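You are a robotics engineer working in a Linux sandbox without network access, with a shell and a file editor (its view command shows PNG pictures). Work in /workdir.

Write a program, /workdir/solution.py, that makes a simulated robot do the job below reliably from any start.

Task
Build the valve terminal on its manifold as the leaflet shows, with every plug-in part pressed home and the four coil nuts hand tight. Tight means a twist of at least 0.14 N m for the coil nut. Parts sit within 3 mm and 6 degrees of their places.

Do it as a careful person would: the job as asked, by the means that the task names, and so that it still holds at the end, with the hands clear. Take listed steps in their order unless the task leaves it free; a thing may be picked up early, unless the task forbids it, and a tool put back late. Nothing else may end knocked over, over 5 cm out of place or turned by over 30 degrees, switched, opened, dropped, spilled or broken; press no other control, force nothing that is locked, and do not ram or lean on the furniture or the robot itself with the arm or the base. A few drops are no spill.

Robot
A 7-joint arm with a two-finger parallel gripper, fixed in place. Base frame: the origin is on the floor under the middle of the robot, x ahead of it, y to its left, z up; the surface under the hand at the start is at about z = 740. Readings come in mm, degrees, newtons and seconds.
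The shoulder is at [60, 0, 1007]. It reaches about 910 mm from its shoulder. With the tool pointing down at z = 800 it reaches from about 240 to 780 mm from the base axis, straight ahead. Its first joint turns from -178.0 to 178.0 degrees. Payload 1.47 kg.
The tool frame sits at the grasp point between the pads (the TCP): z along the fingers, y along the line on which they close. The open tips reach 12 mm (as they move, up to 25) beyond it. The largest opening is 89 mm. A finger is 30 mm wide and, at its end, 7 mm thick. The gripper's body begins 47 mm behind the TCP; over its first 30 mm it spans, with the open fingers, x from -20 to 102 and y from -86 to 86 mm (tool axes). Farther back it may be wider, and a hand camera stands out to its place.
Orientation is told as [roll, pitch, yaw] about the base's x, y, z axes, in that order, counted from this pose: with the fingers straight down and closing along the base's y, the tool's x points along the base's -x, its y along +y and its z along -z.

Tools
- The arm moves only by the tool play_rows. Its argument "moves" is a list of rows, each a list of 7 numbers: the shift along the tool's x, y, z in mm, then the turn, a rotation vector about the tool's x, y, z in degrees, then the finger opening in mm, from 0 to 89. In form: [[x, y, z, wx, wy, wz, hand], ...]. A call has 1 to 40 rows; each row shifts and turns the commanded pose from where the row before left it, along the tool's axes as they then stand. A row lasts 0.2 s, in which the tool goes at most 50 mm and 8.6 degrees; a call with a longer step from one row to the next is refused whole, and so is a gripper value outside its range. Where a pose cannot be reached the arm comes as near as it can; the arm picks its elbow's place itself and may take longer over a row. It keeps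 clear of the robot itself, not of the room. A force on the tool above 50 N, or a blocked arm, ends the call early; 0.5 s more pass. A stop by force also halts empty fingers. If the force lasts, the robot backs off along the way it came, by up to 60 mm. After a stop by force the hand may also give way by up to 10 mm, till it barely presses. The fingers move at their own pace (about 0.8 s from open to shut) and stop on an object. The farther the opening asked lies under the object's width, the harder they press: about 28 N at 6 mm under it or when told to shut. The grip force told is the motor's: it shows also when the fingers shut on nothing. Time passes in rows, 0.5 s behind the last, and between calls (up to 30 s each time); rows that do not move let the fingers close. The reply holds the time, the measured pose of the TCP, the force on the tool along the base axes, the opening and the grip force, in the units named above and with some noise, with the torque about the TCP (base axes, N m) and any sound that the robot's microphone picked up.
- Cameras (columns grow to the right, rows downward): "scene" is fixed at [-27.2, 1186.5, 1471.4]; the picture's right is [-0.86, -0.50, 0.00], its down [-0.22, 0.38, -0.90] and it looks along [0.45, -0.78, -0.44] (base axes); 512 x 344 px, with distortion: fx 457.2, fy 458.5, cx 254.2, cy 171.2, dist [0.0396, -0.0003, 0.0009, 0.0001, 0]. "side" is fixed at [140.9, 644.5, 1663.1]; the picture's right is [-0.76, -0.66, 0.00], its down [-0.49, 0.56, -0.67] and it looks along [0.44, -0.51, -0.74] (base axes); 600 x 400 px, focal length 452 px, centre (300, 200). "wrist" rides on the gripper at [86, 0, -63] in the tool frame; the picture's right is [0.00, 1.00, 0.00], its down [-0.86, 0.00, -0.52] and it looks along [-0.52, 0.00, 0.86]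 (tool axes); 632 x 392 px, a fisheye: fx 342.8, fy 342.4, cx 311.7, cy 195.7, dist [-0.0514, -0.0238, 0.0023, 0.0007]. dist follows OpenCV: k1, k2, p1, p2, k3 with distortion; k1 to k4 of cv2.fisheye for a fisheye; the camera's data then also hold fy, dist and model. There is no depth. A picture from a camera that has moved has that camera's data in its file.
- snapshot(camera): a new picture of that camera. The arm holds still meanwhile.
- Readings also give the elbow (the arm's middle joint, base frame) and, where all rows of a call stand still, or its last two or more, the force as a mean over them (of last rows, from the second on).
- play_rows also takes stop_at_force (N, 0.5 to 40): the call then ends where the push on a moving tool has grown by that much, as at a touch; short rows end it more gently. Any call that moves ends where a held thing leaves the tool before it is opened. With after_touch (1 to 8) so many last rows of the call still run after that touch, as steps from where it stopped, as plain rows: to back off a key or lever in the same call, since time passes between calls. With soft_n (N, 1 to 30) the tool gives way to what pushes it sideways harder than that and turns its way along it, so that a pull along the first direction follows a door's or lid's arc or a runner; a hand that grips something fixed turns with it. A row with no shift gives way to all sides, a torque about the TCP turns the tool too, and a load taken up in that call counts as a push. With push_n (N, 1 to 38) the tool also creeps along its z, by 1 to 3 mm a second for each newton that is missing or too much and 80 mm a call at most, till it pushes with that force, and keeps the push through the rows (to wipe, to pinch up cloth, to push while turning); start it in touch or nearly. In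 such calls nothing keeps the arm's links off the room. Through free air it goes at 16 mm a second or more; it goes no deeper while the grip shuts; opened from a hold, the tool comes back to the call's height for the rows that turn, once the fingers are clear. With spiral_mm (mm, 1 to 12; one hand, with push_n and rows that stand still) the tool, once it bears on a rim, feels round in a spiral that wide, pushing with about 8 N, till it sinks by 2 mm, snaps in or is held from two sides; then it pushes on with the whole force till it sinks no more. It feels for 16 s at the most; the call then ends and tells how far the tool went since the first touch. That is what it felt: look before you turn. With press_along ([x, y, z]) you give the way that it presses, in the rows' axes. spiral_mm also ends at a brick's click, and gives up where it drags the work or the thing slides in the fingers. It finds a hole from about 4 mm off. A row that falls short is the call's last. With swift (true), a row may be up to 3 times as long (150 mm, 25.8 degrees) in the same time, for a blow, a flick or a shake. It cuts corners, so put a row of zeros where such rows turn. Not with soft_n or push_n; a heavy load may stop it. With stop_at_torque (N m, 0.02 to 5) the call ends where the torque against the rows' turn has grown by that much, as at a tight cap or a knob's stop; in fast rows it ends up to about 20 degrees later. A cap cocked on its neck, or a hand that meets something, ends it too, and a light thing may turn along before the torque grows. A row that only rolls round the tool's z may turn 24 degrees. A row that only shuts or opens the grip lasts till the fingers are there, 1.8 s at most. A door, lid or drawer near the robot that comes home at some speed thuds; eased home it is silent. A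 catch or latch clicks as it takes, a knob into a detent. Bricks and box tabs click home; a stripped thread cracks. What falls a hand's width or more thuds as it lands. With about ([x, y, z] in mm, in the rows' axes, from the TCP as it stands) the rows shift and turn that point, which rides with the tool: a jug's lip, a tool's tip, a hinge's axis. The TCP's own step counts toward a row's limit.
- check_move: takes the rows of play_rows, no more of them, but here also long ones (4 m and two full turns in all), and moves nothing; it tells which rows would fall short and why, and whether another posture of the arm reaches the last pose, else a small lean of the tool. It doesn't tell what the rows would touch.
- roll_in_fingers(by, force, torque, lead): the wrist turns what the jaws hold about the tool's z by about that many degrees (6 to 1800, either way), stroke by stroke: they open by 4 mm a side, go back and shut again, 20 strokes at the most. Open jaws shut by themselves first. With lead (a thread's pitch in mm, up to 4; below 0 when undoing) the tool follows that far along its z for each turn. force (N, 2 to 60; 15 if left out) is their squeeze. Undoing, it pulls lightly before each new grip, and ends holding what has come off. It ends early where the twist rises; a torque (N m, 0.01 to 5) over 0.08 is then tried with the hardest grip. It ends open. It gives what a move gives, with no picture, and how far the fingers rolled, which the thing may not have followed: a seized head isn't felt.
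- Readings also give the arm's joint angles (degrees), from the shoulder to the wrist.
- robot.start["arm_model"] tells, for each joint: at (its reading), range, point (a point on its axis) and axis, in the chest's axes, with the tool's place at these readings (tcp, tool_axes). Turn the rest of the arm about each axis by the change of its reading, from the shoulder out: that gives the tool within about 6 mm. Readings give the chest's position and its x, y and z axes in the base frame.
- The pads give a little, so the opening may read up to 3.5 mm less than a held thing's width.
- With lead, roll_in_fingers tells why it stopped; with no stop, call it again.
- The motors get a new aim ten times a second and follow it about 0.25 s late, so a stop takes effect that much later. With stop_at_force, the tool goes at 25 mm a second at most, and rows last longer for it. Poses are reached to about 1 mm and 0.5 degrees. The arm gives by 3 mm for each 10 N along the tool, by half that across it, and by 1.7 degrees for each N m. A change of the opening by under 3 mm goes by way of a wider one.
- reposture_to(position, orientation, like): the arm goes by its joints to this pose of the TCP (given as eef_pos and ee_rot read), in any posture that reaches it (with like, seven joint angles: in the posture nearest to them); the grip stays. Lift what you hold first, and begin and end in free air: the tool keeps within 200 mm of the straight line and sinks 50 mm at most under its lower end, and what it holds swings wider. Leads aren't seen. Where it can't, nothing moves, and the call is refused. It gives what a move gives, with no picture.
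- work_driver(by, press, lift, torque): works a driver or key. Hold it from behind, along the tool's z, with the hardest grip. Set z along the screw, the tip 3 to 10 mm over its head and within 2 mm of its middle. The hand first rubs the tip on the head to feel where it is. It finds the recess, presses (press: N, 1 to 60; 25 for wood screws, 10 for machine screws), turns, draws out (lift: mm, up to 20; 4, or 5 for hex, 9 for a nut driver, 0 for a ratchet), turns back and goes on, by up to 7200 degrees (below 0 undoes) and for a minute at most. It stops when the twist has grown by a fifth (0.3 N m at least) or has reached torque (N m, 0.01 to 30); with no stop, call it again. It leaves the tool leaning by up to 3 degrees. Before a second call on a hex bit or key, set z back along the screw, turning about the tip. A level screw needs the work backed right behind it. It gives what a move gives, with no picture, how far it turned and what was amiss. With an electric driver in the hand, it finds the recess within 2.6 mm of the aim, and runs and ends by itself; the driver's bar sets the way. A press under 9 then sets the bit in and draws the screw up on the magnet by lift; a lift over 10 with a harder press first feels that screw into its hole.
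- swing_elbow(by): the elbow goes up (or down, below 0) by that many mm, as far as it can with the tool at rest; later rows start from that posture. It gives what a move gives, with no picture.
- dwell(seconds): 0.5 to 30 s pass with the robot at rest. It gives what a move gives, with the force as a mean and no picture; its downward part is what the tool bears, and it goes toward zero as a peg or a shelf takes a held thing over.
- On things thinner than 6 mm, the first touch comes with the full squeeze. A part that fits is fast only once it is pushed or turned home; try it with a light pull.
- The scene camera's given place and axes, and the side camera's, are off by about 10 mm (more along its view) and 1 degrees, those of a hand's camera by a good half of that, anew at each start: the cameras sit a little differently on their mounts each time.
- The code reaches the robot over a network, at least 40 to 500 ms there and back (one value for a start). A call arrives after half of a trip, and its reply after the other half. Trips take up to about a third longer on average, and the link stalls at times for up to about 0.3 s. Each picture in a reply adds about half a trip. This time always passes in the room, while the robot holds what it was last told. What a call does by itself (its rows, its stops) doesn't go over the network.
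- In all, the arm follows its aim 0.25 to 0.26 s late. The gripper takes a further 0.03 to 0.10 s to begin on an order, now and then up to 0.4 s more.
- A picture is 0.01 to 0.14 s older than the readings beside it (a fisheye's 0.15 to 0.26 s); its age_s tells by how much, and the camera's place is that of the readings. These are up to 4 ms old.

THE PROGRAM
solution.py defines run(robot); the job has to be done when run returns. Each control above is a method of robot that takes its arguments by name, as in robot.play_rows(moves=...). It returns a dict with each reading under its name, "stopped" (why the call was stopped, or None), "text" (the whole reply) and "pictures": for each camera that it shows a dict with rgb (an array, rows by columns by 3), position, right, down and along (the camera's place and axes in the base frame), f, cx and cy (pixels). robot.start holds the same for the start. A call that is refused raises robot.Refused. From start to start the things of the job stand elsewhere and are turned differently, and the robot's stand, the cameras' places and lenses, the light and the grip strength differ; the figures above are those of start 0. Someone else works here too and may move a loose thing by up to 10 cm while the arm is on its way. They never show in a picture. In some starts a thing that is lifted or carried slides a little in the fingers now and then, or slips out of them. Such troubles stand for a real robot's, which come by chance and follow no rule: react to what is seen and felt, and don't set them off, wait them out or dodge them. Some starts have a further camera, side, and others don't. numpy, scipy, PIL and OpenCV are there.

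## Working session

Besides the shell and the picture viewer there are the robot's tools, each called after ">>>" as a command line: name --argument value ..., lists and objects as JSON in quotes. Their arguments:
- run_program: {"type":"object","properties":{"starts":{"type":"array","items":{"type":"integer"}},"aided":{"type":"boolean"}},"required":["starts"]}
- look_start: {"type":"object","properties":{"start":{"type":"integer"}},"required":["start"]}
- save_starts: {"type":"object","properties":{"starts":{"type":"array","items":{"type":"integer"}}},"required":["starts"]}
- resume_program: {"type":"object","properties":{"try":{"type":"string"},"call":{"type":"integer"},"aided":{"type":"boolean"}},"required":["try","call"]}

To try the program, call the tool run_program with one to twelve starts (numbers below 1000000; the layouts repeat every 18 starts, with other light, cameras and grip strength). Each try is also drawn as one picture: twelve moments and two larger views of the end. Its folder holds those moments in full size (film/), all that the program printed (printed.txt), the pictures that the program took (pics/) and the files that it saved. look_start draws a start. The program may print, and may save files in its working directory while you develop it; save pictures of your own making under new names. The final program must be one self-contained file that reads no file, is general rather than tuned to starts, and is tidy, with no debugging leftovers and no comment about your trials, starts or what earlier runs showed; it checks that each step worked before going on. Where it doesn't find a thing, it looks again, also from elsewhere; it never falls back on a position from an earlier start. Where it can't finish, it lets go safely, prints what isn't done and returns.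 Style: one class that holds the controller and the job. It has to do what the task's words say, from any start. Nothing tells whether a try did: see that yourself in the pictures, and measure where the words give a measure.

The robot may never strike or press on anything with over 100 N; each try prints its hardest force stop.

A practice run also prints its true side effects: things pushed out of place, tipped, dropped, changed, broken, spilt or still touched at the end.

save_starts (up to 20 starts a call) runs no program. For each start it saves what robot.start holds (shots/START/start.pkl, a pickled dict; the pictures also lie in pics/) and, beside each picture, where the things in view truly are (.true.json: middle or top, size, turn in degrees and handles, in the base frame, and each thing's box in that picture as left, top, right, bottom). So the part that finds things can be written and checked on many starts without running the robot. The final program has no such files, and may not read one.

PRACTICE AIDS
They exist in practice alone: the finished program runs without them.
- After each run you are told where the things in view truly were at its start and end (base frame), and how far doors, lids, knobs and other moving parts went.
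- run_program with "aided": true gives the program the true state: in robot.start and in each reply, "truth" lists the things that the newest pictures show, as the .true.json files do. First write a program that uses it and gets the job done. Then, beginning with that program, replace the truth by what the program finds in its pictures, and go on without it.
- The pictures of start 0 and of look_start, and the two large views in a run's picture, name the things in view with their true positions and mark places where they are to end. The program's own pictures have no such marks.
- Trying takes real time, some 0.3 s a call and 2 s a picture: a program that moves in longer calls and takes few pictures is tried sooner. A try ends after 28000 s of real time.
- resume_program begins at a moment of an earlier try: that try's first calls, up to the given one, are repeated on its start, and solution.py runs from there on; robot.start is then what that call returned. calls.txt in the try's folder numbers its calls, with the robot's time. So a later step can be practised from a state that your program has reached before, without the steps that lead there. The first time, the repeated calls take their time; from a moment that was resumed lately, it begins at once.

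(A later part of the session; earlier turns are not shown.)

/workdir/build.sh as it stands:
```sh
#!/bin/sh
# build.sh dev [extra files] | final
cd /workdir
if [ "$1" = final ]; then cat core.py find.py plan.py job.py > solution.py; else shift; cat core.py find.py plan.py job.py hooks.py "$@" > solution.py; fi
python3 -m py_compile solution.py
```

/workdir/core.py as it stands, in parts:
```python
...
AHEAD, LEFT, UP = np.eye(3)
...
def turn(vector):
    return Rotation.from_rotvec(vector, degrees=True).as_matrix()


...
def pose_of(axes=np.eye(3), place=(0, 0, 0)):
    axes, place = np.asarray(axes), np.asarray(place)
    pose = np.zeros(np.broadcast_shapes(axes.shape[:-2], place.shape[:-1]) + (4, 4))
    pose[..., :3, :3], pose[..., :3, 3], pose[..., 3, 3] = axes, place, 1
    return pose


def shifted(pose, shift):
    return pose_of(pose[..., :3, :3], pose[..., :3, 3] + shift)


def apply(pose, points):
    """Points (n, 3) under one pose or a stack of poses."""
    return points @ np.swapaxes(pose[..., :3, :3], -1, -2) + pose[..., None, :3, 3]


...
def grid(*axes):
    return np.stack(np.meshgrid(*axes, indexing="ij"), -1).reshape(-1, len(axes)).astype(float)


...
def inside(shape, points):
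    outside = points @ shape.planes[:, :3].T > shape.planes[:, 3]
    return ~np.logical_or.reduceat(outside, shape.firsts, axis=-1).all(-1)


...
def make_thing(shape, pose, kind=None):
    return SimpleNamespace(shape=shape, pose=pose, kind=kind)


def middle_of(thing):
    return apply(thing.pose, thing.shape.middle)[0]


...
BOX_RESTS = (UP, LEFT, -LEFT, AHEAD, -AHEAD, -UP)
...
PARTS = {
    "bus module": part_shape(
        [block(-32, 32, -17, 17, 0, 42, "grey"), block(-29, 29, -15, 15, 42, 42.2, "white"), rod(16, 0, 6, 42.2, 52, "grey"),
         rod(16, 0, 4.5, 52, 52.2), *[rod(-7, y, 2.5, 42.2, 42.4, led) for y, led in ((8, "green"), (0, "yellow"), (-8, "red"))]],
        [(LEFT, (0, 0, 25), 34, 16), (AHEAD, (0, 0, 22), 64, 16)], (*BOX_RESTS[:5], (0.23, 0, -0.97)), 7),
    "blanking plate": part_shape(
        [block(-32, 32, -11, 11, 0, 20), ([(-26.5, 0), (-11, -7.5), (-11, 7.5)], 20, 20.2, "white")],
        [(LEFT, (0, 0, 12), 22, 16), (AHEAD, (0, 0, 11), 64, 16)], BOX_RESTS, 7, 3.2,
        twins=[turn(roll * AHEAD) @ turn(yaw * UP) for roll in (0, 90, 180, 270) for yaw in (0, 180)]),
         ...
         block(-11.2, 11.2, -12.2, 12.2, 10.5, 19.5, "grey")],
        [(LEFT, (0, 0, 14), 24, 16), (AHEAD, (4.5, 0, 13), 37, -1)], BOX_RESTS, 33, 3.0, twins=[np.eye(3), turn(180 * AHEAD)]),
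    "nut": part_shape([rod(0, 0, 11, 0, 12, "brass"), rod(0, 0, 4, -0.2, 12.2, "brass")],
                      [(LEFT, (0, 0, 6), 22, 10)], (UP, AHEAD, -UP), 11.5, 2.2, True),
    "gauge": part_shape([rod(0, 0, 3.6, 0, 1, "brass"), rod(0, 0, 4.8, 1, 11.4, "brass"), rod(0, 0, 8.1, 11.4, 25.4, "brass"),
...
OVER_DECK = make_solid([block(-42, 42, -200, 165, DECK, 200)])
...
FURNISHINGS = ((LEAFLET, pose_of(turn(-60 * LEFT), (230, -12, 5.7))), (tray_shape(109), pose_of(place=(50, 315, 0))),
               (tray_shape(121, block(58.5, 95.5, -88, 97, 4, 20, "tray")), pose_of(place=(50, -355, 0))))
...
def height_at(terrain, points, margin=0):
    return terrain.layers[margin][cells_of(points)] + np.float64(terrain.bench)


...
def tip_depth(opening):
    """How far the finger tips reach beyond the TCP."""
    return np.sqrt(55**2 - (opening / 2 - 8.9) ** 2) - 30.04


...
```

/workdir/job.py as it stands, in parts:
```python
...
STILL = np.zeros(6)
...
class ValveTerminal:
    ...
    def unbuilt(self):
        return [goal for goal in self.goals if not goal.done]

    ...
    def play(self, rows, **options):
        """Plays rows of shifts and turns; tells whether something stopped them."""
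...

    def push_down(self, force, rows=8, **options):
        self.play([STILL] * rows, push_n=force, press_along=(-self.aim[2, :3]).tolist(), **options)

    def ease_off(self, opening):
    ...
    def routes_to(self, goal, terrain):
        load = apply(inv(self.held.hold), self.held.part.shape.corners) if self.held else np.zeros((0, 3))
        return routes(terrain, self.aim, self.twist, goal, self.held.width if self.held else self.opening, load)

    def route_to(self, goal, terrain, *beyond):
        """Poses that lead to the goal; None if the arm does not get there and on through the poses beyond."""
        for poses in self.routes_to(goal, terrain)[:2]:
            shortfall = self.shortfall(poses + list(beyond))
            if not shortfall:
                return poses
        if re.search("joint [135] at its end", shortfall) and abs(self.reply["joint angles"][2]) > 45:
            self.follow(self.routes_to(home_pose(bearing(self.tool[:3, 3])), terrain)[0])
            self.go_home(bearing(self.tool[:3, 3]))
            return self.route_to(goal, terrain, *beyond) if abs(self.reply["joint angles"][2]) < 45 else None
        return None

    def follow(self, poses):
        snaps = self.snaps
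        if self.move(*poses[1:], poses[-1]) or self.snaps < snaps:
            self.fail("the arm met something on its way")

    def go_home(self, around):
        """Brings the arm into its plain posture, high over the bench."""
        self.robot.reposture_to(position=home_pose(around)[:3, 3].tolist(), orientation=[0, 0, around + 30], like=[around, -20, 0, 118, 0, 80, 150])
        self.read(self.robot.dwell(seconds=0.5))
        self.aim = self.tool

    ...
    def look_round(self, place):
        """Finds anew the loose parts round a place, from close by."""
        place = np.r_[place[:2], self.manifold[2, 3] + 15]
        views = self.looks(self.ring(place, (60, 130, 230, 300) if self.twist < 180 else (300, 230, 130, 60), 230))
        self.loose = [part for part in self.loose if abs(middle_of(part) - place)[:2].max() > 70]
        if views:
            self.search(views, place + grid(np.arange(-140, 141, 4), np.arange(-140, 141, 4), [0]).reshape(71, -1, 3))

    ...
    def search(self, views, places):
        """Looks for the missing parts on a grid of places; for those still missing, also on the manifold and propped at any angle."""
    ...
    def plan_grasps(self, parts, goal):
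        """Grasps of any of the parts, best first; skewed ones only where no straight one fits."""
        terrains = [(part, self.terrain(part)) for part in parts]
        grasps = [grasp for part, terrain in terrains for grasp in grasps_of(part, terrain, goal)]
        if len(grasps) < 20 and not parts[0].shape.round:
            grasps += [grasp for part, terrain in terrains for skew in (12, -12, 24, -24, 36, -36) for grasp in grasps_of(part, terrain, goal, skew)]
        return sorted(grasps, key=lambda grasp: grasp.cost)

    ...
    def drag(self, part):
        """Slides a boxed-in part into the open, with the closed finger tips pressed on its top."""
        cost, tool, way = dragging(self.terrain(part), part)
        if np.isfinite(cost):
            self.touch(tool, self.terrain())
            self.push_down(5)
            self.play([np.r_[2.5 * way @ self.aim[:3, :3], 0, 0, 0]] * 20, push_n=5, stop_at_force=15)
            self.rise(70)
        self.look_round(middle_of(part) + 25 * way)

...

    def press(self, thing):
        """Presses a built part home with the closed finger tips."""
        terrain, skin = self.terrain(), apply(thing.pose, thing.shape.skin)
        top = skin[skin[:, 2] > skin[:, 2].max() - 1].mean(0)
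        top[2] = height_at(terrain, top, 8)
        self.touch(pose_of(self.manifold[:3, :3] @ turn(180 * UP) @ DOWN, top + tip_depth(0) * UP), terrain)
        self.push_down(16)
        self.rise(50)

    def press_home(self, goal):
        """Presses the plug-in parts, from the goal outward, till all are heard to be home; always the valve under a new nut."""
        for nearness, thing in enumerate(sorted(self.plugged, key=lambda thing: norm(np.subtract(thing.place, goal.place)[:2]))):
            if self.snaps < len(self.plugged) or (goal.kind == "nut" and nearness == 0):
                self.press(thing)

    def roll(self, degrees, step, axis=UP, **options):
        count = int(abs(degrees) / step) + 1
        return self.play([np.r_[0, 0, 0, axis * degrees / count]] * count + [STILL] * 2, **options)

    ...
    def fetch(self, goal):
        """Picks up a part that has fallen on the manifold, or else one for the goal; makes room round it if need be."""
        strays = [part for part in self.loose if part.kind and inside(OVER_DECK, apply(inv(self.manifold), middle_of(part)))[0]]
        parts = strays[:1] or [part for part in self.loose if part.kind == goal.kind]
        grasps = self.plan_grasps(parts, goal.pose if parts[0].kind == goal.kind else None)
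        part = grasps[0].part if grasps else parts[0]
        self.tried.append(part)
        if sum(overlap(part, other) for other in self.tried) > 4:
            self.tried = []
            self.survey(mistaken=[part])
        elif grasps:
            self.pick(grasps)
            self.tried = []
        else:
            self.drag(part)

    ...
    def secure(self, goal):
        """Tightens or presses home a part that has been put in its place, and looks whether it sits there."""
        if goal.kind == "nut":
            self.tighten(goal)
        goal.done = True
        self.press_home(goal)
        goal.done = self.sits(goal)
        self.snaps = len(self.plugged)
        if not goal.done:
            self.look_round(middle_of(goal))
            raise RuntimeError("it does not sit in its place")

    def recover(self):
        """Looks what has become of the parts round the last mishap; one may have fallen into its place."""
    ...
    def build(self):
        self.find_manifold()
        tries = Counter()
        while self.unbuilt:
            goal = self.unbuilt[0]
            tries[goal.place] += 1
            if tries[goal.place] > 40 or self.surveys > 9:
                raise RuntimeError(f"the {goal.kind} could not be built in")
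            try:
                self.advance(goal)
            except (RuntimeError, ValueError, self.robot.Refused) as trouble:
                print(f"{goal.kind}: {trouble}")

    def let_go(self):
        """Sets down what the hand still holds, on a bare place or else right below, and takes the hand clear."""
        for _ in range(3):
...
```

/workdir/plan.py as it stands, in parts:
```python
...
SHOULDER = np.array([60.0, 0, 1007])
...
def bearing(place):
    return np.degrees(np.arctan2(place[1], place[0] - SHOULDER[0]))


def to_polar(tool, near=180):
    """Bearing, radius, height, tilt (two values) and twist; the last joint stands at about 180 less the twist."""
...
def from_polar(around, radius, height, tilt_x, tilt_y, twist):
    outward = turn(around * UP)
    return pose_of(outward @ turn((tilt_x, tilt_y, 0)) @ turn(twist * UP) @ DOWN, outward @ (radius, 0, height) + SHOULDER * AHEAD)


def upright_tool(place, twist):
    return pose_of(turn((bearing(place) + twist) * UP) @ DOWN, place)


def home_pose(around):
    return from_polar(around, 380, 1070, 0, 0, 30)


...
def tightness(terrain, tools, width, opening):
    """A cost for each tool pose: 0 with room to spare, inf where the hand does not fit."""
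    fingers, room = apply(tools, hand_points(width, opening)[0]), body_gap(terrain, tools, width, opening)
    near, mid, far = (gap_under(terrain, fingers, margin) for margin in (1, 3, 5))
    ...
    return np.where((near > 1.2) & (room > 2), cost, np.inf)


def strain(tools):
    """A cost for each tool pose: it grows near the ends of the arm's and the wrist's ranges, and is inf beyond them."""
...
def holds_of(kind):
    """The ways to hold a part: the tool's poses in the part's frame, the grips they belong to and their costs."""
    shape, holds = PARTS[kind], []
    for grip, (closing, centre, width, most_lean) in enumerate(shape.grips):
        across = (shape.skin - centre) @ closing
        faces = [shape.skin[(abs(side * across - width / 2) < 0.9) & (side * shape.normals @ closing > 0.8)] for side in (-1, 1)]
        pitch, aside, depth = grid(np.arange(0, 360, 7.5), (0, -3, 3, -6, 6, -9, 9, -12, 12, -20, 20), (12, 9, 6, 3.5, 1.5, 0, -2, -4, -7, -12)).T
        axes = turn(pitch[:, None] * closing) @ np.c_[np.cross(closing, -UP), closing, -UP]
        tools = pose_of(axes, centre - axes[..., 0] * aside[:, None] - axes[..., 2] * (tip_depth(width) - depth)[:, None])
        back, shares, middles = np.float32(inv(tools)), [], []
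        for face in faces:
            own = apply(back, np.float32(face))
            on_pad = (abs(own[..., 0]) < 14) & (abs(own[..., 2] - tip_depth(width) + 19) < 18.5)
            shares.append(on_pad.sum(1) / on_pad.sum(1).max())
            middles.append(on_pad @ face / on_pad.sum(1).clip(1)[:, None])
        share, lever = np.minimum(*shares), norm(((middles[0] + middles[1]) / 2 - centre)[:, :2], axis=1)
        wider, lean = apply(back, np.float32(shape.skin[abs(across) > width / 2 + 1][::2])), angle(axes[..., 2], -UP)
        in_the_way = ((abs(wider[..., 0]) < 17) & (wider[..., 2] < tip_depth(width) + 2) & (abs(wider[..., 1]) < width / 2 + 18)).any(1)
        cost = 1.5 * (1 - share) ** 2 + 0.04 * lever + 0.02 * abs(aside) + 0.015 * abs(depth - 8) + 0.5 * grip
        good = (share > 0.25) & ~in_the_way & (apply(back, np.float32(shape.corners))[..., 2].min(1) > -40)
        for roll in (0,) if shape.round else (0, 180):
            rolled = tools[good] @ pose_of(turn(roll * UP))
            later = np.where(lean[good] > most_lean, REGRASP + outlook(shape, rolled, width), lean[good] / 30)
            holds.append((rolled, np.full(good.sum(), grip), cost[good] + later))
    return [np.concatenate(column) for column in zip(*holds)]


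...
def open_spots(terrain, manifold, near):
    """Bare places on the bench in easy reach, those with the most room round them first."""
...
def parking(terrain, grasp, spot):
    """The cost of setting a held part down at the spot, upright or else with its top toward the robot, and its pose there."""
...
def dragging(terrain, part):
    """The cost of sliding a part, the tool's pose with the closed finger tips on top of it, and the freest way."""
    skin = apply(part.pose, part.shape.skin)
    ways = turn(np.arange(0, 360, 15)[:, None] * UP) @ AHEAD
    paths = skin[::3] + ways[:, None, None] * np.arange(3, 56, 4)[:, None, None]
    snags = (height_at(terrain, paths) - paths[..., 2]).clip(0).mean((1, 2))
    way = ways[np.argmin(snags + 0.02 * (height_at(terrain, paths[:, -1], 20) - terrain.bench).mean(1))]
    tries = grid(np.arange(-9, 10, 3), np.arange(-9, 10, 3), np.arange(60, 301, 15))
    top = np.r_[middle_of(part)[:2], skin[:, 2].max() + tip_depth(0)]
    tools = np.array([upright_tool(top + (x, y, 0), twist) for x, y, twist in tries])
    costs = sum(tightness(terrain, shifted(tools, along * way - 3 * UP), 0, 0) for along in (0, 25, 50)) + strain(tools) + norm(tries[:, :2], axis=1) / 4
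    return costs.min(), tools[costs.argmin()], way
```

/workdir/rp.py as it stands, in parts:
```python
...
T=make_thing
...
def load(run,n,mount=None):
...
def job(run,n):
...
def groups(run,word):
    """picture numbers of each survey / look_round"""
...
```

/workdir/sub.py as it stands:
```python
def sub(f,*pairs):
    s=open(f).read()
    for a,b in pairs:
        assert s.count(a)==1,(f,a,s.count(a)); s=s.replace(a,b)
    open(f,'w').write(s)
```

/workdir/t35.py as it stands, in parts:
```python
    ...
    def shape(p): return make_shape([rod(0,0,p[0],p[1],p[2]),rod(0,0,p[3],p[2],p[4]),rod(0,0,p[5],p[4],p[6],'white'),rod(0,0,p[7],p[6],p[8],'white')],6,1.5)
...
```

View /workdir/v/m.png

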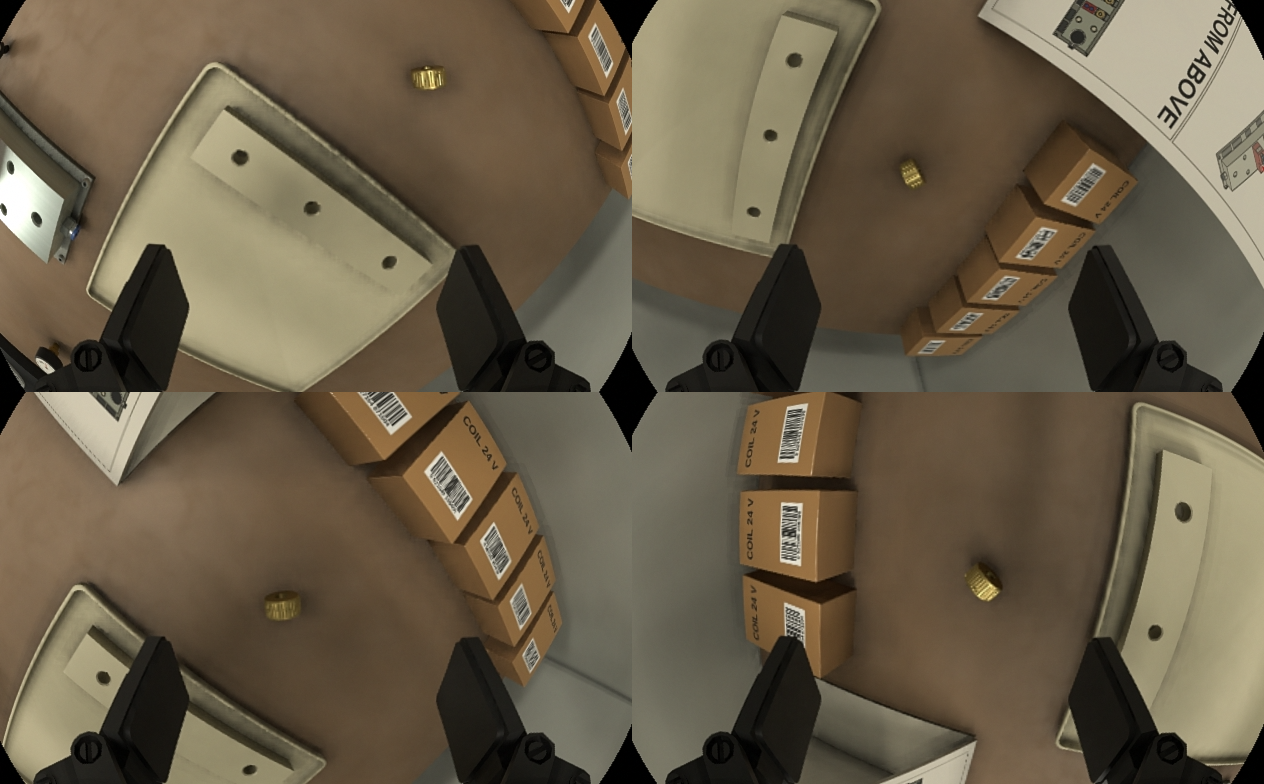

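```bash
cd /workdir && grep -ho "'heard': [^}]*}" runs/02*/log.txt | cut -c1-90 | sort | uniq -c | sort -rn | head -12; cat e1.py; awk '$1>=526 && $1<=548' runs/023_start2000/log.txt | cut -c1-220; grep -n "def height_at" -A8 core.py; grep -n "FINGER_STEPS" core.py
```

```text
    170 'heard': 'snap'}
    144 'heard': 'pop'}
     58 'heard': 'snap', 'stopped in row 8': 'it sank and bears again, or is held from two sides; 
     49 'heard': 'snap', 'stopped in row 10': 'it sank and bears again, or is held from two sides;
     43 'heard': 'pop', 'stopped in row 12': 'it sank and bears again, or is held from two sides; 
     35 'heard': 'snap', 'stopped in row 9': 'it sank and bears again, or is held from two sides; 
     35 'heard': 'snap', 'stopped in row 12': 'it sank and bears again, or is held from two sides;
     24 'heard': 'snap', 'stopped in row 11': 'it sank and bears again, or is held from two sides;
     12 'heard': 'snap', 'stopped in row 4': 'the torque grew by the amount asked; the commanded p
      9 'heard': 'snap', 'stopped in row 3': 'the torque grew by the amount asked; the commanded p
      9 'heard': 'pop', 'stopped in row 4': 'the torque grew by the amount asked; the commanded po
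      5 'heard': 'pop', 'stopped in row 3': 'the torque grew by the amount asked; the commanded po


def RESUME(j):
    j.opening = 0; here = j.tool[:3, 3] - 25 * UP
    def show(tag):
        j.robot.snapshot(camera='wrist')
        print(tag, 'tool', j.reply['ee_rot'][2], 'nut', _true('nut', here)['yaw'], _true('nut', here)['centre'][2], 'coil', _true('coil', here)['yaw'], 'Tz', j.reply['ft_torque'][2], str(j.reply['stopped'])[:18], j.reply.get('heard', ''))
    show('start')
    for thr in (0.08, 0.11, 0.14, 0.14, 0.17, 0.17, 0.20, 0.20, 0.23, 0.23, 0.26, 0.30):
        j.play([np.r_[0, 0, 0, 0, 0, 0.5]] * 40, stop_at_torque=thr); show(thr)
 526   1120    . {'moves': 17} [549.9, 80.2, 853.9] [0.3, 0.1, -5.8] F [-0.1, -0.1, 0.16] J 119 -58 -94 -125 Tz 0.02 w 33.8 0.2  
 527   1122    . {'moves': 2} [549.1, 79.9, 854.2] [-0.1, -0.2, -5.3] F [0.0, 0.8, -0.1] J 119 -58 -94 -125 Tz -0.01 w 33.8 0.0  
 528   1123    . {'moves': 2} [549.1, 79.7, 854.3] [-0.1, -0.2, -5.3] F [-0.13, 0.0, -0.01] J 119 -58 -94 -125 Tz 0.02 w 21.1 11.4  
 529   1125    . {'moves': 17, 'push_n': 3, 'stop_at_torque': 0.08} [548.3, 79.8, 852.8] [-0.1, 0.0, -44.0] F [-0.9, 0.5, 0.6] J 120 -52 -97 -89 Tz -0.05 w 21.9 12.5 STOP stopped in row 3: the torque grew by the amount a
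 530   1127    . {'moves': 2} [549.2, 79.4, 853.6] [-0.1, -0.1, -44.1] F [-0.03, 0.12, -0.09] J 120 -52 -97 -89 Tz 0.0 w 34.3 0.2  
 531   1128    . {'moves': 2} [549.2, 79.4, 853.6] [-0.1, -0.1, -44.1] F [0.3, 1.0, -0.1] J 120 -52 -97 -89 Tz 0.02 w 34.3 0.0  
 532   1130    . {'moves': 7} [549.1, 79.9, 854.0] [0.1, -0.3, -150.5] F [0.04, -0.06, -0.13] J 126 -34 -109 7 Tz 0.02 w 34.3 0.0  
 533   1132    . {'moves': 2} [549.1, 79.9, 854.2] [0.1, -0.3, -150.4] F [-0.08, -0.12, 0.32] J 126 -34 -109 7 Tz 0.0 w 21.8 28.2  
 534   1136    . {'moves': 40, 'stop_at_torque': 0.17} [549.0, 79.5, 854.0] [0.0, 0.1, -170.5] F [-0.2, 0.3, 0.0] J 127 -31 -112 25 Tz 0.03 w 21.8 27.6 STOP stopped in row 9: the torque grew by the amount asked; the comm
 535   1140    . {'moves': 19, 'stop_at_torque': 0.22} [549.1, 79.4, 854.0] [-0.1, 0.1, -173.5] F [-0.7, -0.6, -0.7] J 127 -31 -112 28 Tz -0.01 w 21.8 27.6 STOP stopped in row 9: the torque grew by the amount asked; the 
 536   1142    . {'moves': 2} [549.1, 79.4, 854.0] [-0.1, 0.1, -173.5] F [-0.1, -0.33, 0.06] J 127 -31 -112 28 Tz -0.02 w 33.8 0.0  
 537   1144    . {'moves': 3} [549.2, 79.5, 913.1] [-0.1, 0.1, -173.5] F [0.2, 0.1, -0.9] J 121 -26 -104 24 Tz -0.01 w 33.8 0.0  
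 537   1144   < tighten None coil ERR [-1.4  0.8  0.7] yaw 2.0 tilt 0/2 nut ERR [-1.9  0.8 -0.3] yaw 0.0 tilt 0/2 cpu 0.1
 537   1144   > press 
 539   1147    . {'moves': 7} [549.0, 80.1, 887.8] [0.0, 0.0, 180.0] F [0.28, 0.29, 0.0] J 124 -27 -108 31 Tz 0.01 w 0.2 23.0  
 540   1148    . {'moves': 2} [549.4, 79.2, 889.3] [0.0, 0.0, 180.0] F [-0.3, -0.4, -0.3] J 124 -27 -108 31 Tz 0.0 w 0.2 22.5  
 541   1150    . {'moves': 2} [548.9, 80.2, 889.2] [0.0, 0.0, 180.0] F [0.2, -0.7, -0.5] J 124 -27 -108 31 Tz -0.03 w 0.2 22.7  
 542   1152    . {'moves': 2, 'stop_at_force': 3} [550.3, 79.9, 860.1] [0.0, 0.0, 180.0] F [-0.4, -0.2, -0.4] J 127 -30 -112 33 Tz 0.01 w 0.2 22.6  
 543   1154    . {'moves': 8, 'push_n': 16} [550.8, 80.4, 859.2] [0.1, -0.2, -179.9] F [-5.83, -2.16, 15.09] J 128 -30 -113 34 Tz 0.07 w 0.2 21.8  
 544   1156    . {'moves': 3} [550.6, 81.5, 902.1] [0.2, -0.2, -179.9] F [-0.8, -0.8, -0.3] J 124 -27 -107 31 Tz -0.01 w 0.2 22.6  
 544   1156   > press 
 546   1159    . {'moves': 8} [532.3, 32.2, 850.0] [-0.2, 0.2, 179.6] F [0.03, -0.02, -0.29] J 117 -28 -109 29 Tz 0.02 w 0.2 23.2  
 547   1161    . {'moves': 2} [533.0, 33.0, 852.5] [-0.1, 0.2, -179.9] F [1.5, -0.4, 0.7] J 116 -28 -108 28 Tz -0.01 w 0.2 22.5  
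 548   1162    . {'moves': 2} [533.3, 34.1, 852.0] [0.2, -0.2, -179.9] F [0.1, 0.4, 0.0] J 118 -28 -109 29 Tz 0.01 w 0.2 22.4  
292:def height_at(terrain, points, margin=0):
293-    return terrain.layers[margin][cells_of(points)] + np.float64(terrain.bench)
294-
295-
296-def gap_under(terrain, points, margin):
297-    """The least height of each set of points over the terrain."""
298-    return (points[..., 2] - height_at(terrain, points, margin)).min(-1)
299-
300-
309:FINGER_STEPS = ((0, 19, 7.5), (19, 38, 14), (38, 48, 22), (48, 72, 35))  # from, to (behind the tip), thickness
320:            for side in (-1, 1) for near, far, thick in FINGER_STEPS]
```

```bash
cd /workdir && cat > t53.py <<'E'
import re,glob,numpy as np
rows=[]
for f in sorted(glob.glob('runs/02[23]_*/log.txt')):
    J=None; on=False; out=[]
    for l in open(f):
        m=re.search(r' J (-?\d+) (-?\d+) (-?\d+) (-?\d+)',l)
        if m: J=list(map(int,m.groups()))
        if '> start_nut' in l: on=True; j0=J; pops=0; sn=0
        if on: pops+="'pop'" in l; sn+="'snap'" in l
        if '< tighten' in l and on:
            on=False; t=re.search(r'tilt 0/(\d+)',l); out.append(f'{j0[2]}>{J[2]} p{pops}s{sn} t{t.group(1)}'); rows.append((abs(J[2]),pops,pops-sn))
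    print(f[9:18],' | '.join(out))
r=np.array(rows)
for a,b in ((0,20),(20,45),(45,80),(80,200)):
    k=(r[:,0]>=a)&(r[:,0]<b); print(a,b,k.sum(),r[k,1].mean().round(2),r[k,2].mean().round(2))
E
python3 t53.py; grep -h "push_n': 16" runs/02[23]_*/log.txt | sed -E 's/.* F \[([^]]*)\] J (-?[0-9]+) (-?[0-9]+) (-?[0-9]+).*/\1, \4/' | awk -F', ' '{s=sqrt($1*$1+$2*$2); k=($4>60||$4<-60); n[k]++; t[k]+=s; if(s>m[k])m[k]=s} END{for(k in n) print k,n[k],t[k]/n[k],m[k]}'
```

```text
start1001 84>11 p1s1 t0 | 27>-4 p3s3 t0 | 4>-9 p1s1 t0 | 19>-10 p1s1 t0
start1006 34>11 p2s2 t0 | 23>8 p1s1 t0 | 14>2 p1s1 t0 | -2>-3 p2s2 t0
start1007 2>8 p2s2 t0 | 23>8 p2s2 t0 | 14>3 p1s1 t0 | -6>0 p2s2 t0
start1008 59>8 p0s0 t0 | 32>2 p2s1 t0 | 30>-2 p3s3 t0
start1009 46>11 p2s2 t0 | 10>9 p1s1 t0 | 28>4 p2s2 t0 | 6>0 p3s3 t0
start1010 -96>-106 p2s1 t0 | -92>-107 p2s2 t0 | -93>-104 p2s2 t0 | -93>-105 p3s2 t0
start1012 42>-6 p2s2 t0 | 6>-9 p1s1 t0 | -29>-14 p2s1 t0 | -21>-17 p0s0 t0
start1017 -6>6 p2s2 t0 | 19>8 p1s1 t0 | 30>2 p2s2 t0 | 31>0 p2s2 t0
start1018 -96>-104 p1s1 t0 | 88>20 p2s2 t0 | 18>7 p3s3 t0 | 96>26 p2s2 t0
start1019 85>12 p2s2 t0 | 28>-4 p2s2 t0 | 4>-8 p1s1 t0 | 20>-12 p1s1 t0
start1020 22>3 p2s2 t0 | 20>4 p2s2 t0 | 12>-4 p2s2 t0 | 10>-6 p1s1 t0
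start1021 4>8 p2s1 t0 | 24>6 p2s2 t0 | 25>2 p1s1 t0 | 30>1 p1s1 t0
start2000 -89>-104 p1s1 t0 | -93>-104 p3s2 t2 | -92>-101 p2s1 t2 | -92>-102 p2s1 t0
start2001 
start2002 21>-7 p2s2 t0 | 6>-12 p1s1 t0 | -30>-20 p2s2 t0 | -21>-16 p2s2 t0
start2003 45>11 p2s2 t0 | 37>8 p1s1 t0 | 13>2 p2s2 t0 | 0>0 p2s2 t0
start2004 0>6 p2s2 t0 | 18>4 p2s2 t0 | 4>-1 p3s3 t0 | 10>-3 p1s1 t0
start2005 29>8 p2s2 t0 | 29>8 p3s3 t0 | -2>2 p2s2 t0 | 22>1 p1s1 t0
start2006 -1>7 p2s2 t0 | -2>6 p1s1 t0 | 26>2 p3s2 t0 | 9>0 p2s2 t0
start2007 -8>6 p1s1 t0 | 16>3 p3s3 t0 | 27>3 p1s1 t0 | 32>1 p2s2 t0
start2012 45>4 p1s1 t0 | 35>0 p2s2 t0 | 30>1 p2s2 t0
start2014 34>8 p3s2 t0 | 24>6 p1s1 t0 | 14>3 p0s0 t0 | -2>-1 p2s2 t0
start2015 -4>5 p1s1 t0 | 24>8 p1s1 t0 | 14>2 p3s3 t0 | -6>-3 p2s2 t0
start2016 55>6 p3s3 t0 | 31>6 p2s2 t0 | 28>-2 p1s0 t0 | 25>-4 p2s2 t0
0 20 78 1.73 0.08
20 45 3 2.0 0.0
45 80 0 nan nan
80 200 9 2.0 0.56
0 103 6.71214 7.94361
1 21 6.4261 7.35884/workdir/t53.py:15: RuntimeWarning: Mean of empty slice.
  k=(r[:,0]>=a)&(r[:,0]<b); print(a,b,k.sum(),r[k,1].mean().round(2),r[k,2].mean().round(2))
numpy/_core/_methods.py:144: RuntimeWarning: invalid value encountered in scalar divide
  ret = ret.dtype.type(ret / rcount)
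```

```bash
cd /workdir && python3 - <<'E'
from sub import sub
sub('job.py',
("""    def push_down(self, force, rows=8, **options):
        self.play([STILL] * rows, push_n=force, press_along=(-self.aim[2, :3]).tolist(), **options)
""","""    def push_down(self, force, rows=8, drift=np.zeros(3), **options):
        self.play([np.r_[drift @ self.aim[:3, :3], 0, 0, 0]] * rows, push_n=force, press_along=(-self.aim[2, :3]).tolist(), **options)
"""),
("""            self.play([np.r_[2.5 * way @ self.aim[:3, :3], 0, 0, 0]] * 20, push_n=5, stop_at_force=15)
""","""            self.push_down(5, 20, 2.5 * way, stop_at_force=15)
"""),
("""        if re.search("joint [135] at its end", shortfall) and abs(self.reply["joint angles"][2]) > 45:
            self.follow(self.routes_to(home_pose(bearing(self.tool[:3, 3])), terrain)[0])
            self.go_home(bearing(self.tool[:3, 3]))
            return self.route_to(goal, terrain, *beyond) if abs(self.reply["joint angles"][2]) < 45 else None
        return None
""","""        return self.route_to(goal, terrain, *beyond) if re.search("joint [135] at its end", shortfall) and self.unwind(terrain, 45) else None

    def unwind(self, terrain, limit):
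        \"\"\"Brings the elbow back if it has swung aside by more than the limit; tells whether it did.\"\"\"
        if abs(self.reply["joint angles"][2]) < limit:
            return False
        self.follow(self.routes_to(home_pose(bearing(self.tool[:3, 3])), terrain)[0])
        self.go_home(bearing(self.tool[:3, 3]))
        return abs(self.reply["joint angles"][2]) < limit
"""),
("""    def press(self, thing):
        \"\"\"Presses a built part home with the closed finger tips.\"\"\"
        terrain, skin = self.terrain(), apply(thing.pose, thing.shape.skin)
        top = skin[skin[:, 2] > skin[:, 2].max() - 1].mean(0)
        top[2] = height_at(terrain, top, 8)
""","""    def press(self, thing, other_end=False):
        \"\"\"Presses a built part home with the closed finger tips, on its highest point or at its other end.\"\"\"
        terrain, skin = self.terrain(), thing.shape.skin
        top = apply(thing.pose, skin[skin[:, 2] > skin[:, 2].max() - 1].mean(0) * (-1.3 if other_end else 1))[0]
        top[2] = height_at(terrain, top, 8)
"""),
("""        self.push_down(16)
""","""        self.push_down(16, soft_n=2)
"""),
("""                self.press(thing)

""","""                self.press(thing)
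            if self.snaps < len(self.plugged) and not thing.shape.round:
                self.press(thing, other_end=True)

"""),
("""        self.snaps = len(self.plugged)
        if not goal.done:
            self.look_round(middle_of(goal))
            raise RuntimeError("it does not sit in its place")
""","""        if not goal.done:
            self.look_round(middle_of(goal))
            raise RuntimeError("it does not sit in its place")
        self.snaps = min(self.snaps, len(self.plugged))
"""),
("""                print(f"{goal.kind}: {trouble}")
""","""                print(f"{goal.kind}: {trouble}")
        if self.snaps < len(self.plugged):
            print("Not done: all parts are in their places, but one was not heard to snap home.")
"""))
sub('plan.py',
("""        axes = turn(pitch[:, None] * closing) @ np.c_[np.cross(closing, -UP), closing, -UP]
""","""        along = AHEAD if closing[2] else -UP
        axes = turn(pitch[:, None] * closing) @ np.c_[np.cross(closing, along), closing, along]
"""),
("""        for roll in (0,) if shape.round else (0, 180):""","""        for roll in (0,) if shape.round and not closing[2] else (0, 180):"""),
("""    way = ways[np.argmin(snags + 0.02 * (height_at(terrain, paths[:, -1], 20) - terrain.bench).mean(1))]
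    tries = grid(np.arange(-9, 10, 3), np.arange(-9, 10, 3), np.arange(60, 301, 15))
    top = np.r_[middle_of(part)[:2], skin[:, 2].max() + tip_depth(0)]
    tools = np.array([upright_tool(top + (x, y, 0), twist) for x, y, twist in tries])
    costs = sum(tightness(terrain, shifted(tools, along * way - 3 * UP), 0, 0) for along in (0, 25, 50)) + strain(tools) + norm(tries[:, :2], axis=1) / 4
    return costs.min(), tools[costs.argmin()], way
""","""    too_far = (norm(paths[:, -1, 0] - SHOULDER, axis=1) - 700).clip(0)
    way = ways[np.argmin(snags + 0.02 * (height_at(terrain, paths[:, -1], 20) - terrain.bench).mean(1) + 0.005 * too_far)]
    top, tips = np.r_[middle_of(part)[:2], skin[:, 2].max()], grid((-15, 15), (-7, 7), [tip_depth(0)])
    for tilt in (0, 20, 35, 50):
        tries = grid(np.arange(-9, 10, 3), np.arange(-9, 10, 3), [0], [180] if tilt else np.arange(60, 301, 15))
        tools = np.array([from_polar(bearing(top), 0, 0, 0, -tilt, twist) for twist in tries[:, 3]])
        ends = tips @ tools[:, :3, :3].transpose(0, 2, 1)
        tools[:, :3, 3] = top + tries[:, :3] - [end[end[:, 2] < end[:, 2].min() + 1].mean(0) for end in ends]
        costs = sum(tightness(terrain, shifted(tools, along * way - 3 * UP), 0, 0) for along in (0, 25, 50)) + strain(tools)
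        costs += norm(tries[:, :2], axis=1) / 4
        if np.isfinite(costs.min()):
            break
    return costs.min(), tools[costs.argmin()], way
"""))
sub('core.py',
("""[(LEFT, (0, 0, 12), 22, 16), (AHEAD, (0, 0, 11), 64, 16)], BOX_RESTS""","""[(LEFT, (0, 0, 12), 22, 16), (AHEAD, (0, 0, 11), 64, 16), (UP, (0, 0, 10), 20, -1)], BOX_RESTS"""),
("""[(LEFT, (0, 0, 14), 24, 16), (AHEAD, (4.5, 0, 13), 37, -1)], BOX_RESTS, 33, 3.0, twins=""","""[(LEFT, (0, 0, 14), 24, 16), (AHEAD, (4.5, 0, 13), 37, -1), (UP, (0, 0, 13), 26, -1)], BOX_RESTS, 33, 3.0,
        twins="""),
("""[(LEFT, (0, 0, 6), 22, 10)], (UP""","""[(LEFT, (0, 0, 6), 22, 10), (UP, (0, 0, 6), 12, -1)], (UP"""))
E
cat od.py | head -20
cat > t52.py <<'E'
from rp import *
import time
run='023_start2012'
j=job(run,88); p=[p for p in j.loose if p.kind=='nut'][0]
t=time.process_time(); gs=j.plan_grasps([p],j.unbuilt[0].pose); print(len(gs),time.process_time()-t)
for g in gs[:3]: print(round(g.cost,1),g.width,g.opening,to_polar(g.tool).round(),g.hold[:3,3].round(1))
ter=j.terrain(); g=gs[0]
for spot in open_spots(ter,j.manifold,g.tool[:3,3])[:60:20]:
    c,pose=parking(ter,g,spot); print(c,pose[:3,2:].round(1).T.tolist(),to_polar(pose@g.hold).round())
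t=time.process_time(); c,tool,way=dragging(j.terrain(p),p); print(c,to_polar(tool).round(),tool[:3,3],way,time.process_time()-t)
for k in PARTS: t=time.process_time(); h=holds_of(k); print(k,np.bincount(h[1]),[h[2][h[1]==i].min().round(1) for i in np.unique(h[1])],round(time.process_time()-t,1))
E
OMP_NUM_THREADS=1 python3 t52.py; for r in 023_start2000 022_start1010 022_start1018; do awk '/ J /{j=$0; sub(/.* J /,"",j); split(j,a," ")} /> fetch|> bring_over/{printf "%s%s ", ($4=="fetch"? "| " substr($5,1,3) ":":""), a[3]}' runs/$r/log.txt; echo; done
```

```text
"""offline data helpers"""
import pickle,glob,time,os
exec(''.join(open('/workdir/'+f+'.py').read() for f in ('core','find','plan')))
from mont import mont
np.set_printoptions(suppress=True,precision=2,linewidth=220)
def rec(f): return pickle.load(open(f,'rb'))
def toolpose(o): return pose_of(Rotation.from_euler('xyz',o['ee_rot'],degrees=True).as_matrix()@DOWN,o['eef_pos'])
def offs(fs): return np.median([np.array(r['pic']['position'])-(toolpose(r['o'])@CAMERA)[:3,3] for r in map(rec,fs)],0)
def ld(f,mount):
    r=rec(f); v=make_view(r['pic'],toolpose(r['o']),r['o']['width'],mount); v.truth=r['snap'].get('truth'); v.name=f; return v
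SURV=['s%d%d'%(a,b) for a in(0,1) for b in range(7)]; CAL=['c%d'%k for k in range(6)]
def layout(i,names=SURV):
    man,mount=pickle.load(open('cal2.pkl','rb'))[i]
    return man,[ld(f'data/{i}/{n}.pkl',mount) for n in names]
def truthlist(tr):
    out=[];k=0
    for t in tr:
        n={'solenoid coil':'coil','coil nut':'nut'}.get(t['name'],t['name'])
        if n=='air valve': n=('blue','green','yellow','red')[k%4]+' valve'; k+=1
        if n not in PARTS: continue
104 0.25911914000000014
13.9 12 30 [-19. 797. 773.  -9. -28. 162.] [-23.4  -3.    6. ]
14.0 12 30 [-19. 797. 773.  -9. -28. 162.] [23.4  3.   6. ]
14.0 12 30 [-19. 801. 773.  -9. -29. 162.] [21.4  6.   6. ]
8.503597673985439 [[-0.8, 0.6, 0.0], [428.4, -259.9, 750.9]] [-35. 445. 774.   0.  -0. 265.]
8.505597265156256 [[-0.8, 0.6, 0.0], [388.4, -339.9, 750.9]] [-46. 466. 774.   0.   0. 276.]
8.510500143492644 [[-1.0, -0.0, 0.0], [450.0, -56.1, 750.9]] [ -8. 388. 774.   0.   0. 278.]
0.40495867768973753 [-19. 804. 790.  -0. -35. 180.] [ 821.64 -258.64  790.5 ] [-0.71  0.71  0.  ] 0.35576417000000005
bus module [9776 8412] [np.float64(0.2), np.float64(0.6)] 0.1
blanking plate [7660 5810 7912] [np.float64(0.2), np.float64(0.5), np.float64(13.8)] 0.1
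blue valve [8380 5496 1014] [np.float64(0.3), np.float64(0.6), np.float64(4.8)] 0.1
green valve [8380 5496 1014] [np.float64(0.3), np.float64(0.6), np.float64(4.8)] 0.1
yellow valve [8380 5496 1014] [np.float64(0.3), np.float64(0.6), np.float64(4.8)] 0.1
red valve [8380 5496 1014] [np.float64(0.3), np.float64(0.6), np.float64(4.8)] 0.1
coil [6322 5834 6388] [np.float64(0.1), np.float64(4.1), np.float64(13.6)] 0.1
nut [2683 6104] [np.float64(0.0), np.float64(13.2)] 0.0
gauge [2593] [np.float64(0.0)] 0.0
silencer [3023] [np.float64(0.1)] 0.0
| bus:-50 7 | bus:10 6 | bla:-2 -7 | blu:-14 4 | gre:-3 4 | yel:-2 -11 | yel:43 10 | red:-9 -4 | coi:1 -17 | coi:5 -24 | coi:1 -14 | coi:-6 -9 | coi:1 -100 | nut:-116 -143 | nut:-108 -124 | nut:-101 -141 | nut:-105 -120 | sil:-103 -135 | sil:-104 -92 | gau:-100 -147 
| bus:-52 6 | bus:11 6 | bla:-2 -7 | blu:-13 -5 | gre:-13 -2 | yel:-13 6 | yel:72 25 | red:11 30 | coi:-4 -16 | coi:6 -22 | coi:2 -12 | coi:-5 -9 | coi:0 -100 | nut:-117 -125 | nut:-108 -122 | nut:-106 -111 | nut:-103 -123 | sil:-103 -129 | sil:-104 -92 | gau:-100 -147 
| bus:-57 -9 | bla:4 | bla:-47 -25 | blu:-3 1 | gre:-10 -39 | yel:-14 -2 | yel:-14 -18 | red:-28 -18 | red:-2 -12 | red:7 9 | red:-40 -36 | coi:-49 | coi:-57 -97 | coi:-121 | coi:-149 -133 | coi:-118 -151 | coi:-111 -144 | nut:-109 -122 | nut:-111 -141 | nut:89 34 | nut:17 15 | nut:5 | nut:-13 -12 | nut:7 -11 -16 | nut:6 -7 | nut:2 -35 | nut:55 68 | sil:23 12 | sil:57 62 | sil:47 54 | gau:57 71 
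```

```bash
cd /workdir && python3 - <<'E'
from sub import sub
sub('job.py',("""        strays = [part for part in self.loose if part.kind and inside(OVER_DECK""","""        self.unwind(self.terrain(), 80)
        strays = [part for part in self.loose if part.kind and inside(OVER_DECK"""))
E
cat > mkres.py <<'E'
"""mkres.py RUN_START PIC 'code' -> res.py: RESUME hook with the state saved beside that picture"""
import pickle,sys,base64
s=pickle.load(open(f'runs/{sys.argv[1]}/v{int(sys.argv[2]):03d}.pkl','rb'))['state']
open('res.py','w').write(f'''
import base64 as _b
def RESUME(j):
    s = _p.loads(_b.b64decode({base64.b64encode(pickle.dumps(s))!r}))
    j.manifold, j.mount, j.balance, j.surveys, j.unfound = s['manifold'], s['mount'], s['balance'], s['surveys'], s['unfound']
    j.opening = 89 if j.reply['width'] > 85 else round(j.reply['width'])
    for g, d in zip(j.goals, s['done']): g.pose, g.done = j.manifold @ pose_of(place=g.place), d
    j.furnishings = [make_thing(sh, p) for (sh, _), p in zip(FURNISHINGS, s['furn'])]; j.loose = [make_thing(PARTS[k], p, k) for k, p in s['loose'] if k]
    j.snaps = _S.snaps = len(j.plugged); j.find_manifold = lambda: None
    def show(kind):
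        j.robot.snapshot(camera='wrist'); print([(t['centre'], t['tilt']) for t in _S.truth if t['name'] == kind], j.snaps)
'''+''.join('    '+l+'\n' for l in sys.argv[3].split('\n')))
E
awk '$1>=480 && $1<=620 && /picture/' runs/023_start2000/log.txt; python3 - <<'E'
import pickle
for n in range(60,75):
    d=pickle.load(open(f'runs/023_start2000/v{n:03d}.pkl','rb')); print(n,d['state']['calls'],sum(d['state']['done']),d['where'][-1],end='; ')
E
```

```text
 484   1015     picture 70
 586   1230    picture 71
 589   1238      picture 72
 598   1260     picture 73
60 363 9 look_round; 61 366 9 look_round; 62 369 9 look_round; 63 373 9 confirm; 64 381 9 look_in_hand; 65 394 10 inspect; 66 397 10 confirm; 67 408 10 look_in_hand; 68 474 11 inspect; 69 477 11 confirm; 70 484 11 look_in_hand; 71 586 12 inspect; 72 589 12 confirm; 73 598 12 look_in_hand; 74 694 13 inspect; 
```

```bash
cd /workdir && python3 mkres.py 023_start2000 71 'j.snaps -= 1; g = j.built[-1]; print(g.kind, g.place); show("air valve")
v = [t for t in j.plugged if t.place[:2] == g.place[:2]][0]
j.press(v, other_end=True); show("air valve")
j.press(v); show("air valve"); print(j.reply["joint angles"]); print(j.unwind(j.terrain(), 80), j.reply["joint angles"])' && ./build.sh dev res.py
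```

```text
(no output)
```

>>> resume_program --try "023_start2000" --call 537 --aided true

```text
start 2000: the program ran to its end; ended at 1145 s after 1 calls; force stops 0; side effects: none; picture: runs/024_start2000/film.png
truly, at the start (base frame, mm): solenoid coil middle [334.0, -148.0, 753.0], turned 160.0 degrees; solenoid coil middle [409.0, -195.0, 753.0], turned 125.0 degrees; solenoid coil middle [512.0, -283.0, 757.0], turned 138.0 degrees; solenoid coil middle [783.0, -313.0, 753.0], turned -25.0 degrees; air valve middle [375.0, 182.0, 768.0], turned 132.0 degrees; coil nut middle [492.0, -341.0, 750.0], turned 174.0 degrees; air valve middle [655.0, 188.0, 768.0], turned -30.0 degrees; coil nut middle [612.0, -162.0, 746.0], turned 77.0 degrees; air valve middle [800.0, 414.0, 768.0], turned 114.0 degrees; coil nut middle [672.0, 27.0, 746.0], turned 56.0 degrees; air valve middle [476.0, 431.0, 772.0], turned 98.0 degrees; coil nut middle [420.0, -398.0, 746.0], turned -82.0 degrees; blanking plate middle [420.0, 80.0, 750.0], turned 167.0 degrees; bus module middle [785.0, 280.0, 766.0], turned 63.0 degrees; silencer middle [386.0, -350.0, 764.0], turned -6.0 degrees; silencer middle [445.0, 17.0, 764.0], turned -142.0 degrees
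truly, at the end (base frame, mm): solenoid coil middle [553.0, -12.0, 809.0], turned -90.0 degrees; solenoid coil middle [553.0, 126.0, 809.0], turned -90.0 degrees; solenoid coil middle [555.0, 79.0, 809.0], turned -92.0 degrees; solenoid coil middle [553.0, -58.0, 809.0], turned -89.0 degrees; air valve middle [534.0, 126.0, 802.0], turned -89.0 degrees; coil nut middle [492.0, -341.0, 750.0], turned 174.0 degrees; air valve middle [535.0, 80.0, 803.0], turned -91.0 degrees; coil nut middle [551.0, 79.0, 829.0], turned 25.0 degrees; air valve middle [534.0, -12.0, 802.0], turned -90.0 degrees; coil nut middle [549.0, 126.0, 828.0], turned 164.0 degrees; air valve middle [534.0, -58.0, 802.0], turned -90.0 degrees; coil nut middle [420.0, -398.0, 746.0], turned -82.0 degrees; blanking plate middle [534.0, 34.0, 784.0], turned -90.0 degrees; bus module middle [534.0, 175.0, 800.0], turned -90.0 degrees; silencer middle [386.0, -350.0, 764.0], turned -6.0 degrees; silencer middle [445.0, 17.0, 764.0], turned -142.0 degrees
nut (15, 46, 82)
[([534.0, 126.0, 802.0], 0), ([535.0, 80.0, 803.0], 2), ([534.0, -12.0, 802.0], 0), ([534.0, -58.0, 802.0], 0)] 5
Traceback (most recent call last):
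  File "solution.py", line 1756, in run
    RESUME(j) if 'RESUME' in globals() else j.run()
    ~~~~~~^^^
  File "solution.py", line 1772, in RESUME
    v = [t for t in j.plugged if t.place[:2] == g.place[:2]][0]
        ~~~~~~~~~~~~~~~~~~~~~~~~~~~~~~~~~~~~~~~~~~~~~~~~~~~~^^^
IndexError: list index out of range

snaps 6 time 0 cpu 3 MB 143 pics 0
```

```bash
cd /workdir && python3 mkres.py 023_start2000 71 'j.snaps -= 1; g = j.built[-1]
v = [t for t in j.plugged if t.place[1] == g.place[1]][0]
j.press(v, other_end=True); show("air valve")
j.press(v); show("air valve"); print(j.reply["joint angles"]); print(j.unwind(j.terrain(), 80), j.reply["joint angles"])' && ./build.sh dev res.py
```

```text
(no output)
```

>>> resume_program --try "023_start2000" --call 537 --aided true

```text
start 2000: the program ran to its end; ended at 1176 s after 16 calls; force stops 0; side effects: none; picture: runs/025_start2000/film.png
truly, at the start (base frame, mm): solenoid coil middle [334.0, -148.0, 753.0], turned 160.0 degrees; solenoid coil middle [409.0, -195.0, 753.0], turned 125.0 degrees; solenoid coil middle [512.0, -283.0, 757.0], turned 138.0 degrees; solenoid coil middle [783.0, -313.0, 753.0], turned -25.0 degrees; air valve middle [375.0, 182.0, 768.0], turned 132.0 degrees; coil nut middle [492.0, -341.0, 750.0], turned 174.0 degrees; air valve middle [655.0, 188.0, 768.0], turned -30.0 degrees; coil nut middle [612.0, -162.0, 746.0], turned 77.0 degrees; air valve middle [800.0, 414.0, 768.0], turned 114.0 degrees; coil nut middle [672.0, 27.0, 746.0], turned 56.0 degrees; air valve middle [476.0, 431.0, 772.0], turned 98.0 degrees; coil nut middle [420.0, -398.0, 746.0], turned -82.0 degrees; blanking plate middle [420.0, 80.0, 750.0], turned 167.0 degrees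; bus module middle [785.0, 280.0, 766.0], turned 63.0 degrees; silencer middle [386.0, -350.0, 764.0], turned -6.0 degrees; silencer middle [445.0, 17.0, 764.0], turned -142.0 degrees
truly, at the end (base frame, mm): solenoid coil middle [553.0, -12.0, 809.0], turned -90.0 degrees; solenoid coil middle [553.0, 126.0, 809.0], turned -90.0 degrees; solenoid coil middle [554.0, 79.0, 809.0], turned -91.0 degrees; solenoid coil middle [553.0, -58.0, 809.0], turned -89.0 degrees; air valve middle [534.0, 126.0, 802.0], turned -89.0 degrees; coil nut middle [492.0, -341.0, 750.0], turned 174.0 degrees; air valve middle [534.0, 80.0, 802.0], turned -90.0 degrees; coil nut middle [549.0, 80.0, 828.0], turned 25.0 degrees; air valve middle [534.0, -12.0, 802.0], turned -90.0 degrees; coil nut middle [549.0, 126.0, 828.0], turned 164.0 degrees; air valve middle [534.0, -58.0, 802.0], turned -90.0 degrees; coil nut middle [420.0, -398.0, 746.0], turned -82.0 degrees; blanking plate middle [534.0, 34.0, 784.0], turned -90.0 degrees; bus module middle [534.0, 175.0, 800.0], turned -90.0 degrees; silencer middle [386.0, -350.0, 764.0], turned -6.0 degrees; silencer middle [445.0, 17.0, 764.0], turned -142.0 degrees
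[([534.0, 126.0, 802.0], 0), ([534.0, 80.0, 802.0], 0), ([534.0, -12.0, 802.0], 0), ([534.0, -58.0, 802.0], 0)] 6
[([534.0, 126.0, 802.0], 0), ([534.0, 80.0, 802.0], 0), ([534.0, -12.0, 802.0], 0), ([534.0, -58.0, 802.0], 0)] 6
[122.6, -26.6, -106.2, 116.0, -29.8, 59.9, 30.5]
True [8.4, -19.4, 0.9, 119.5, 0.3, 79.7, 149.8]
snaps 7 time 1176 cpu 3 MB 154 pics 0
```

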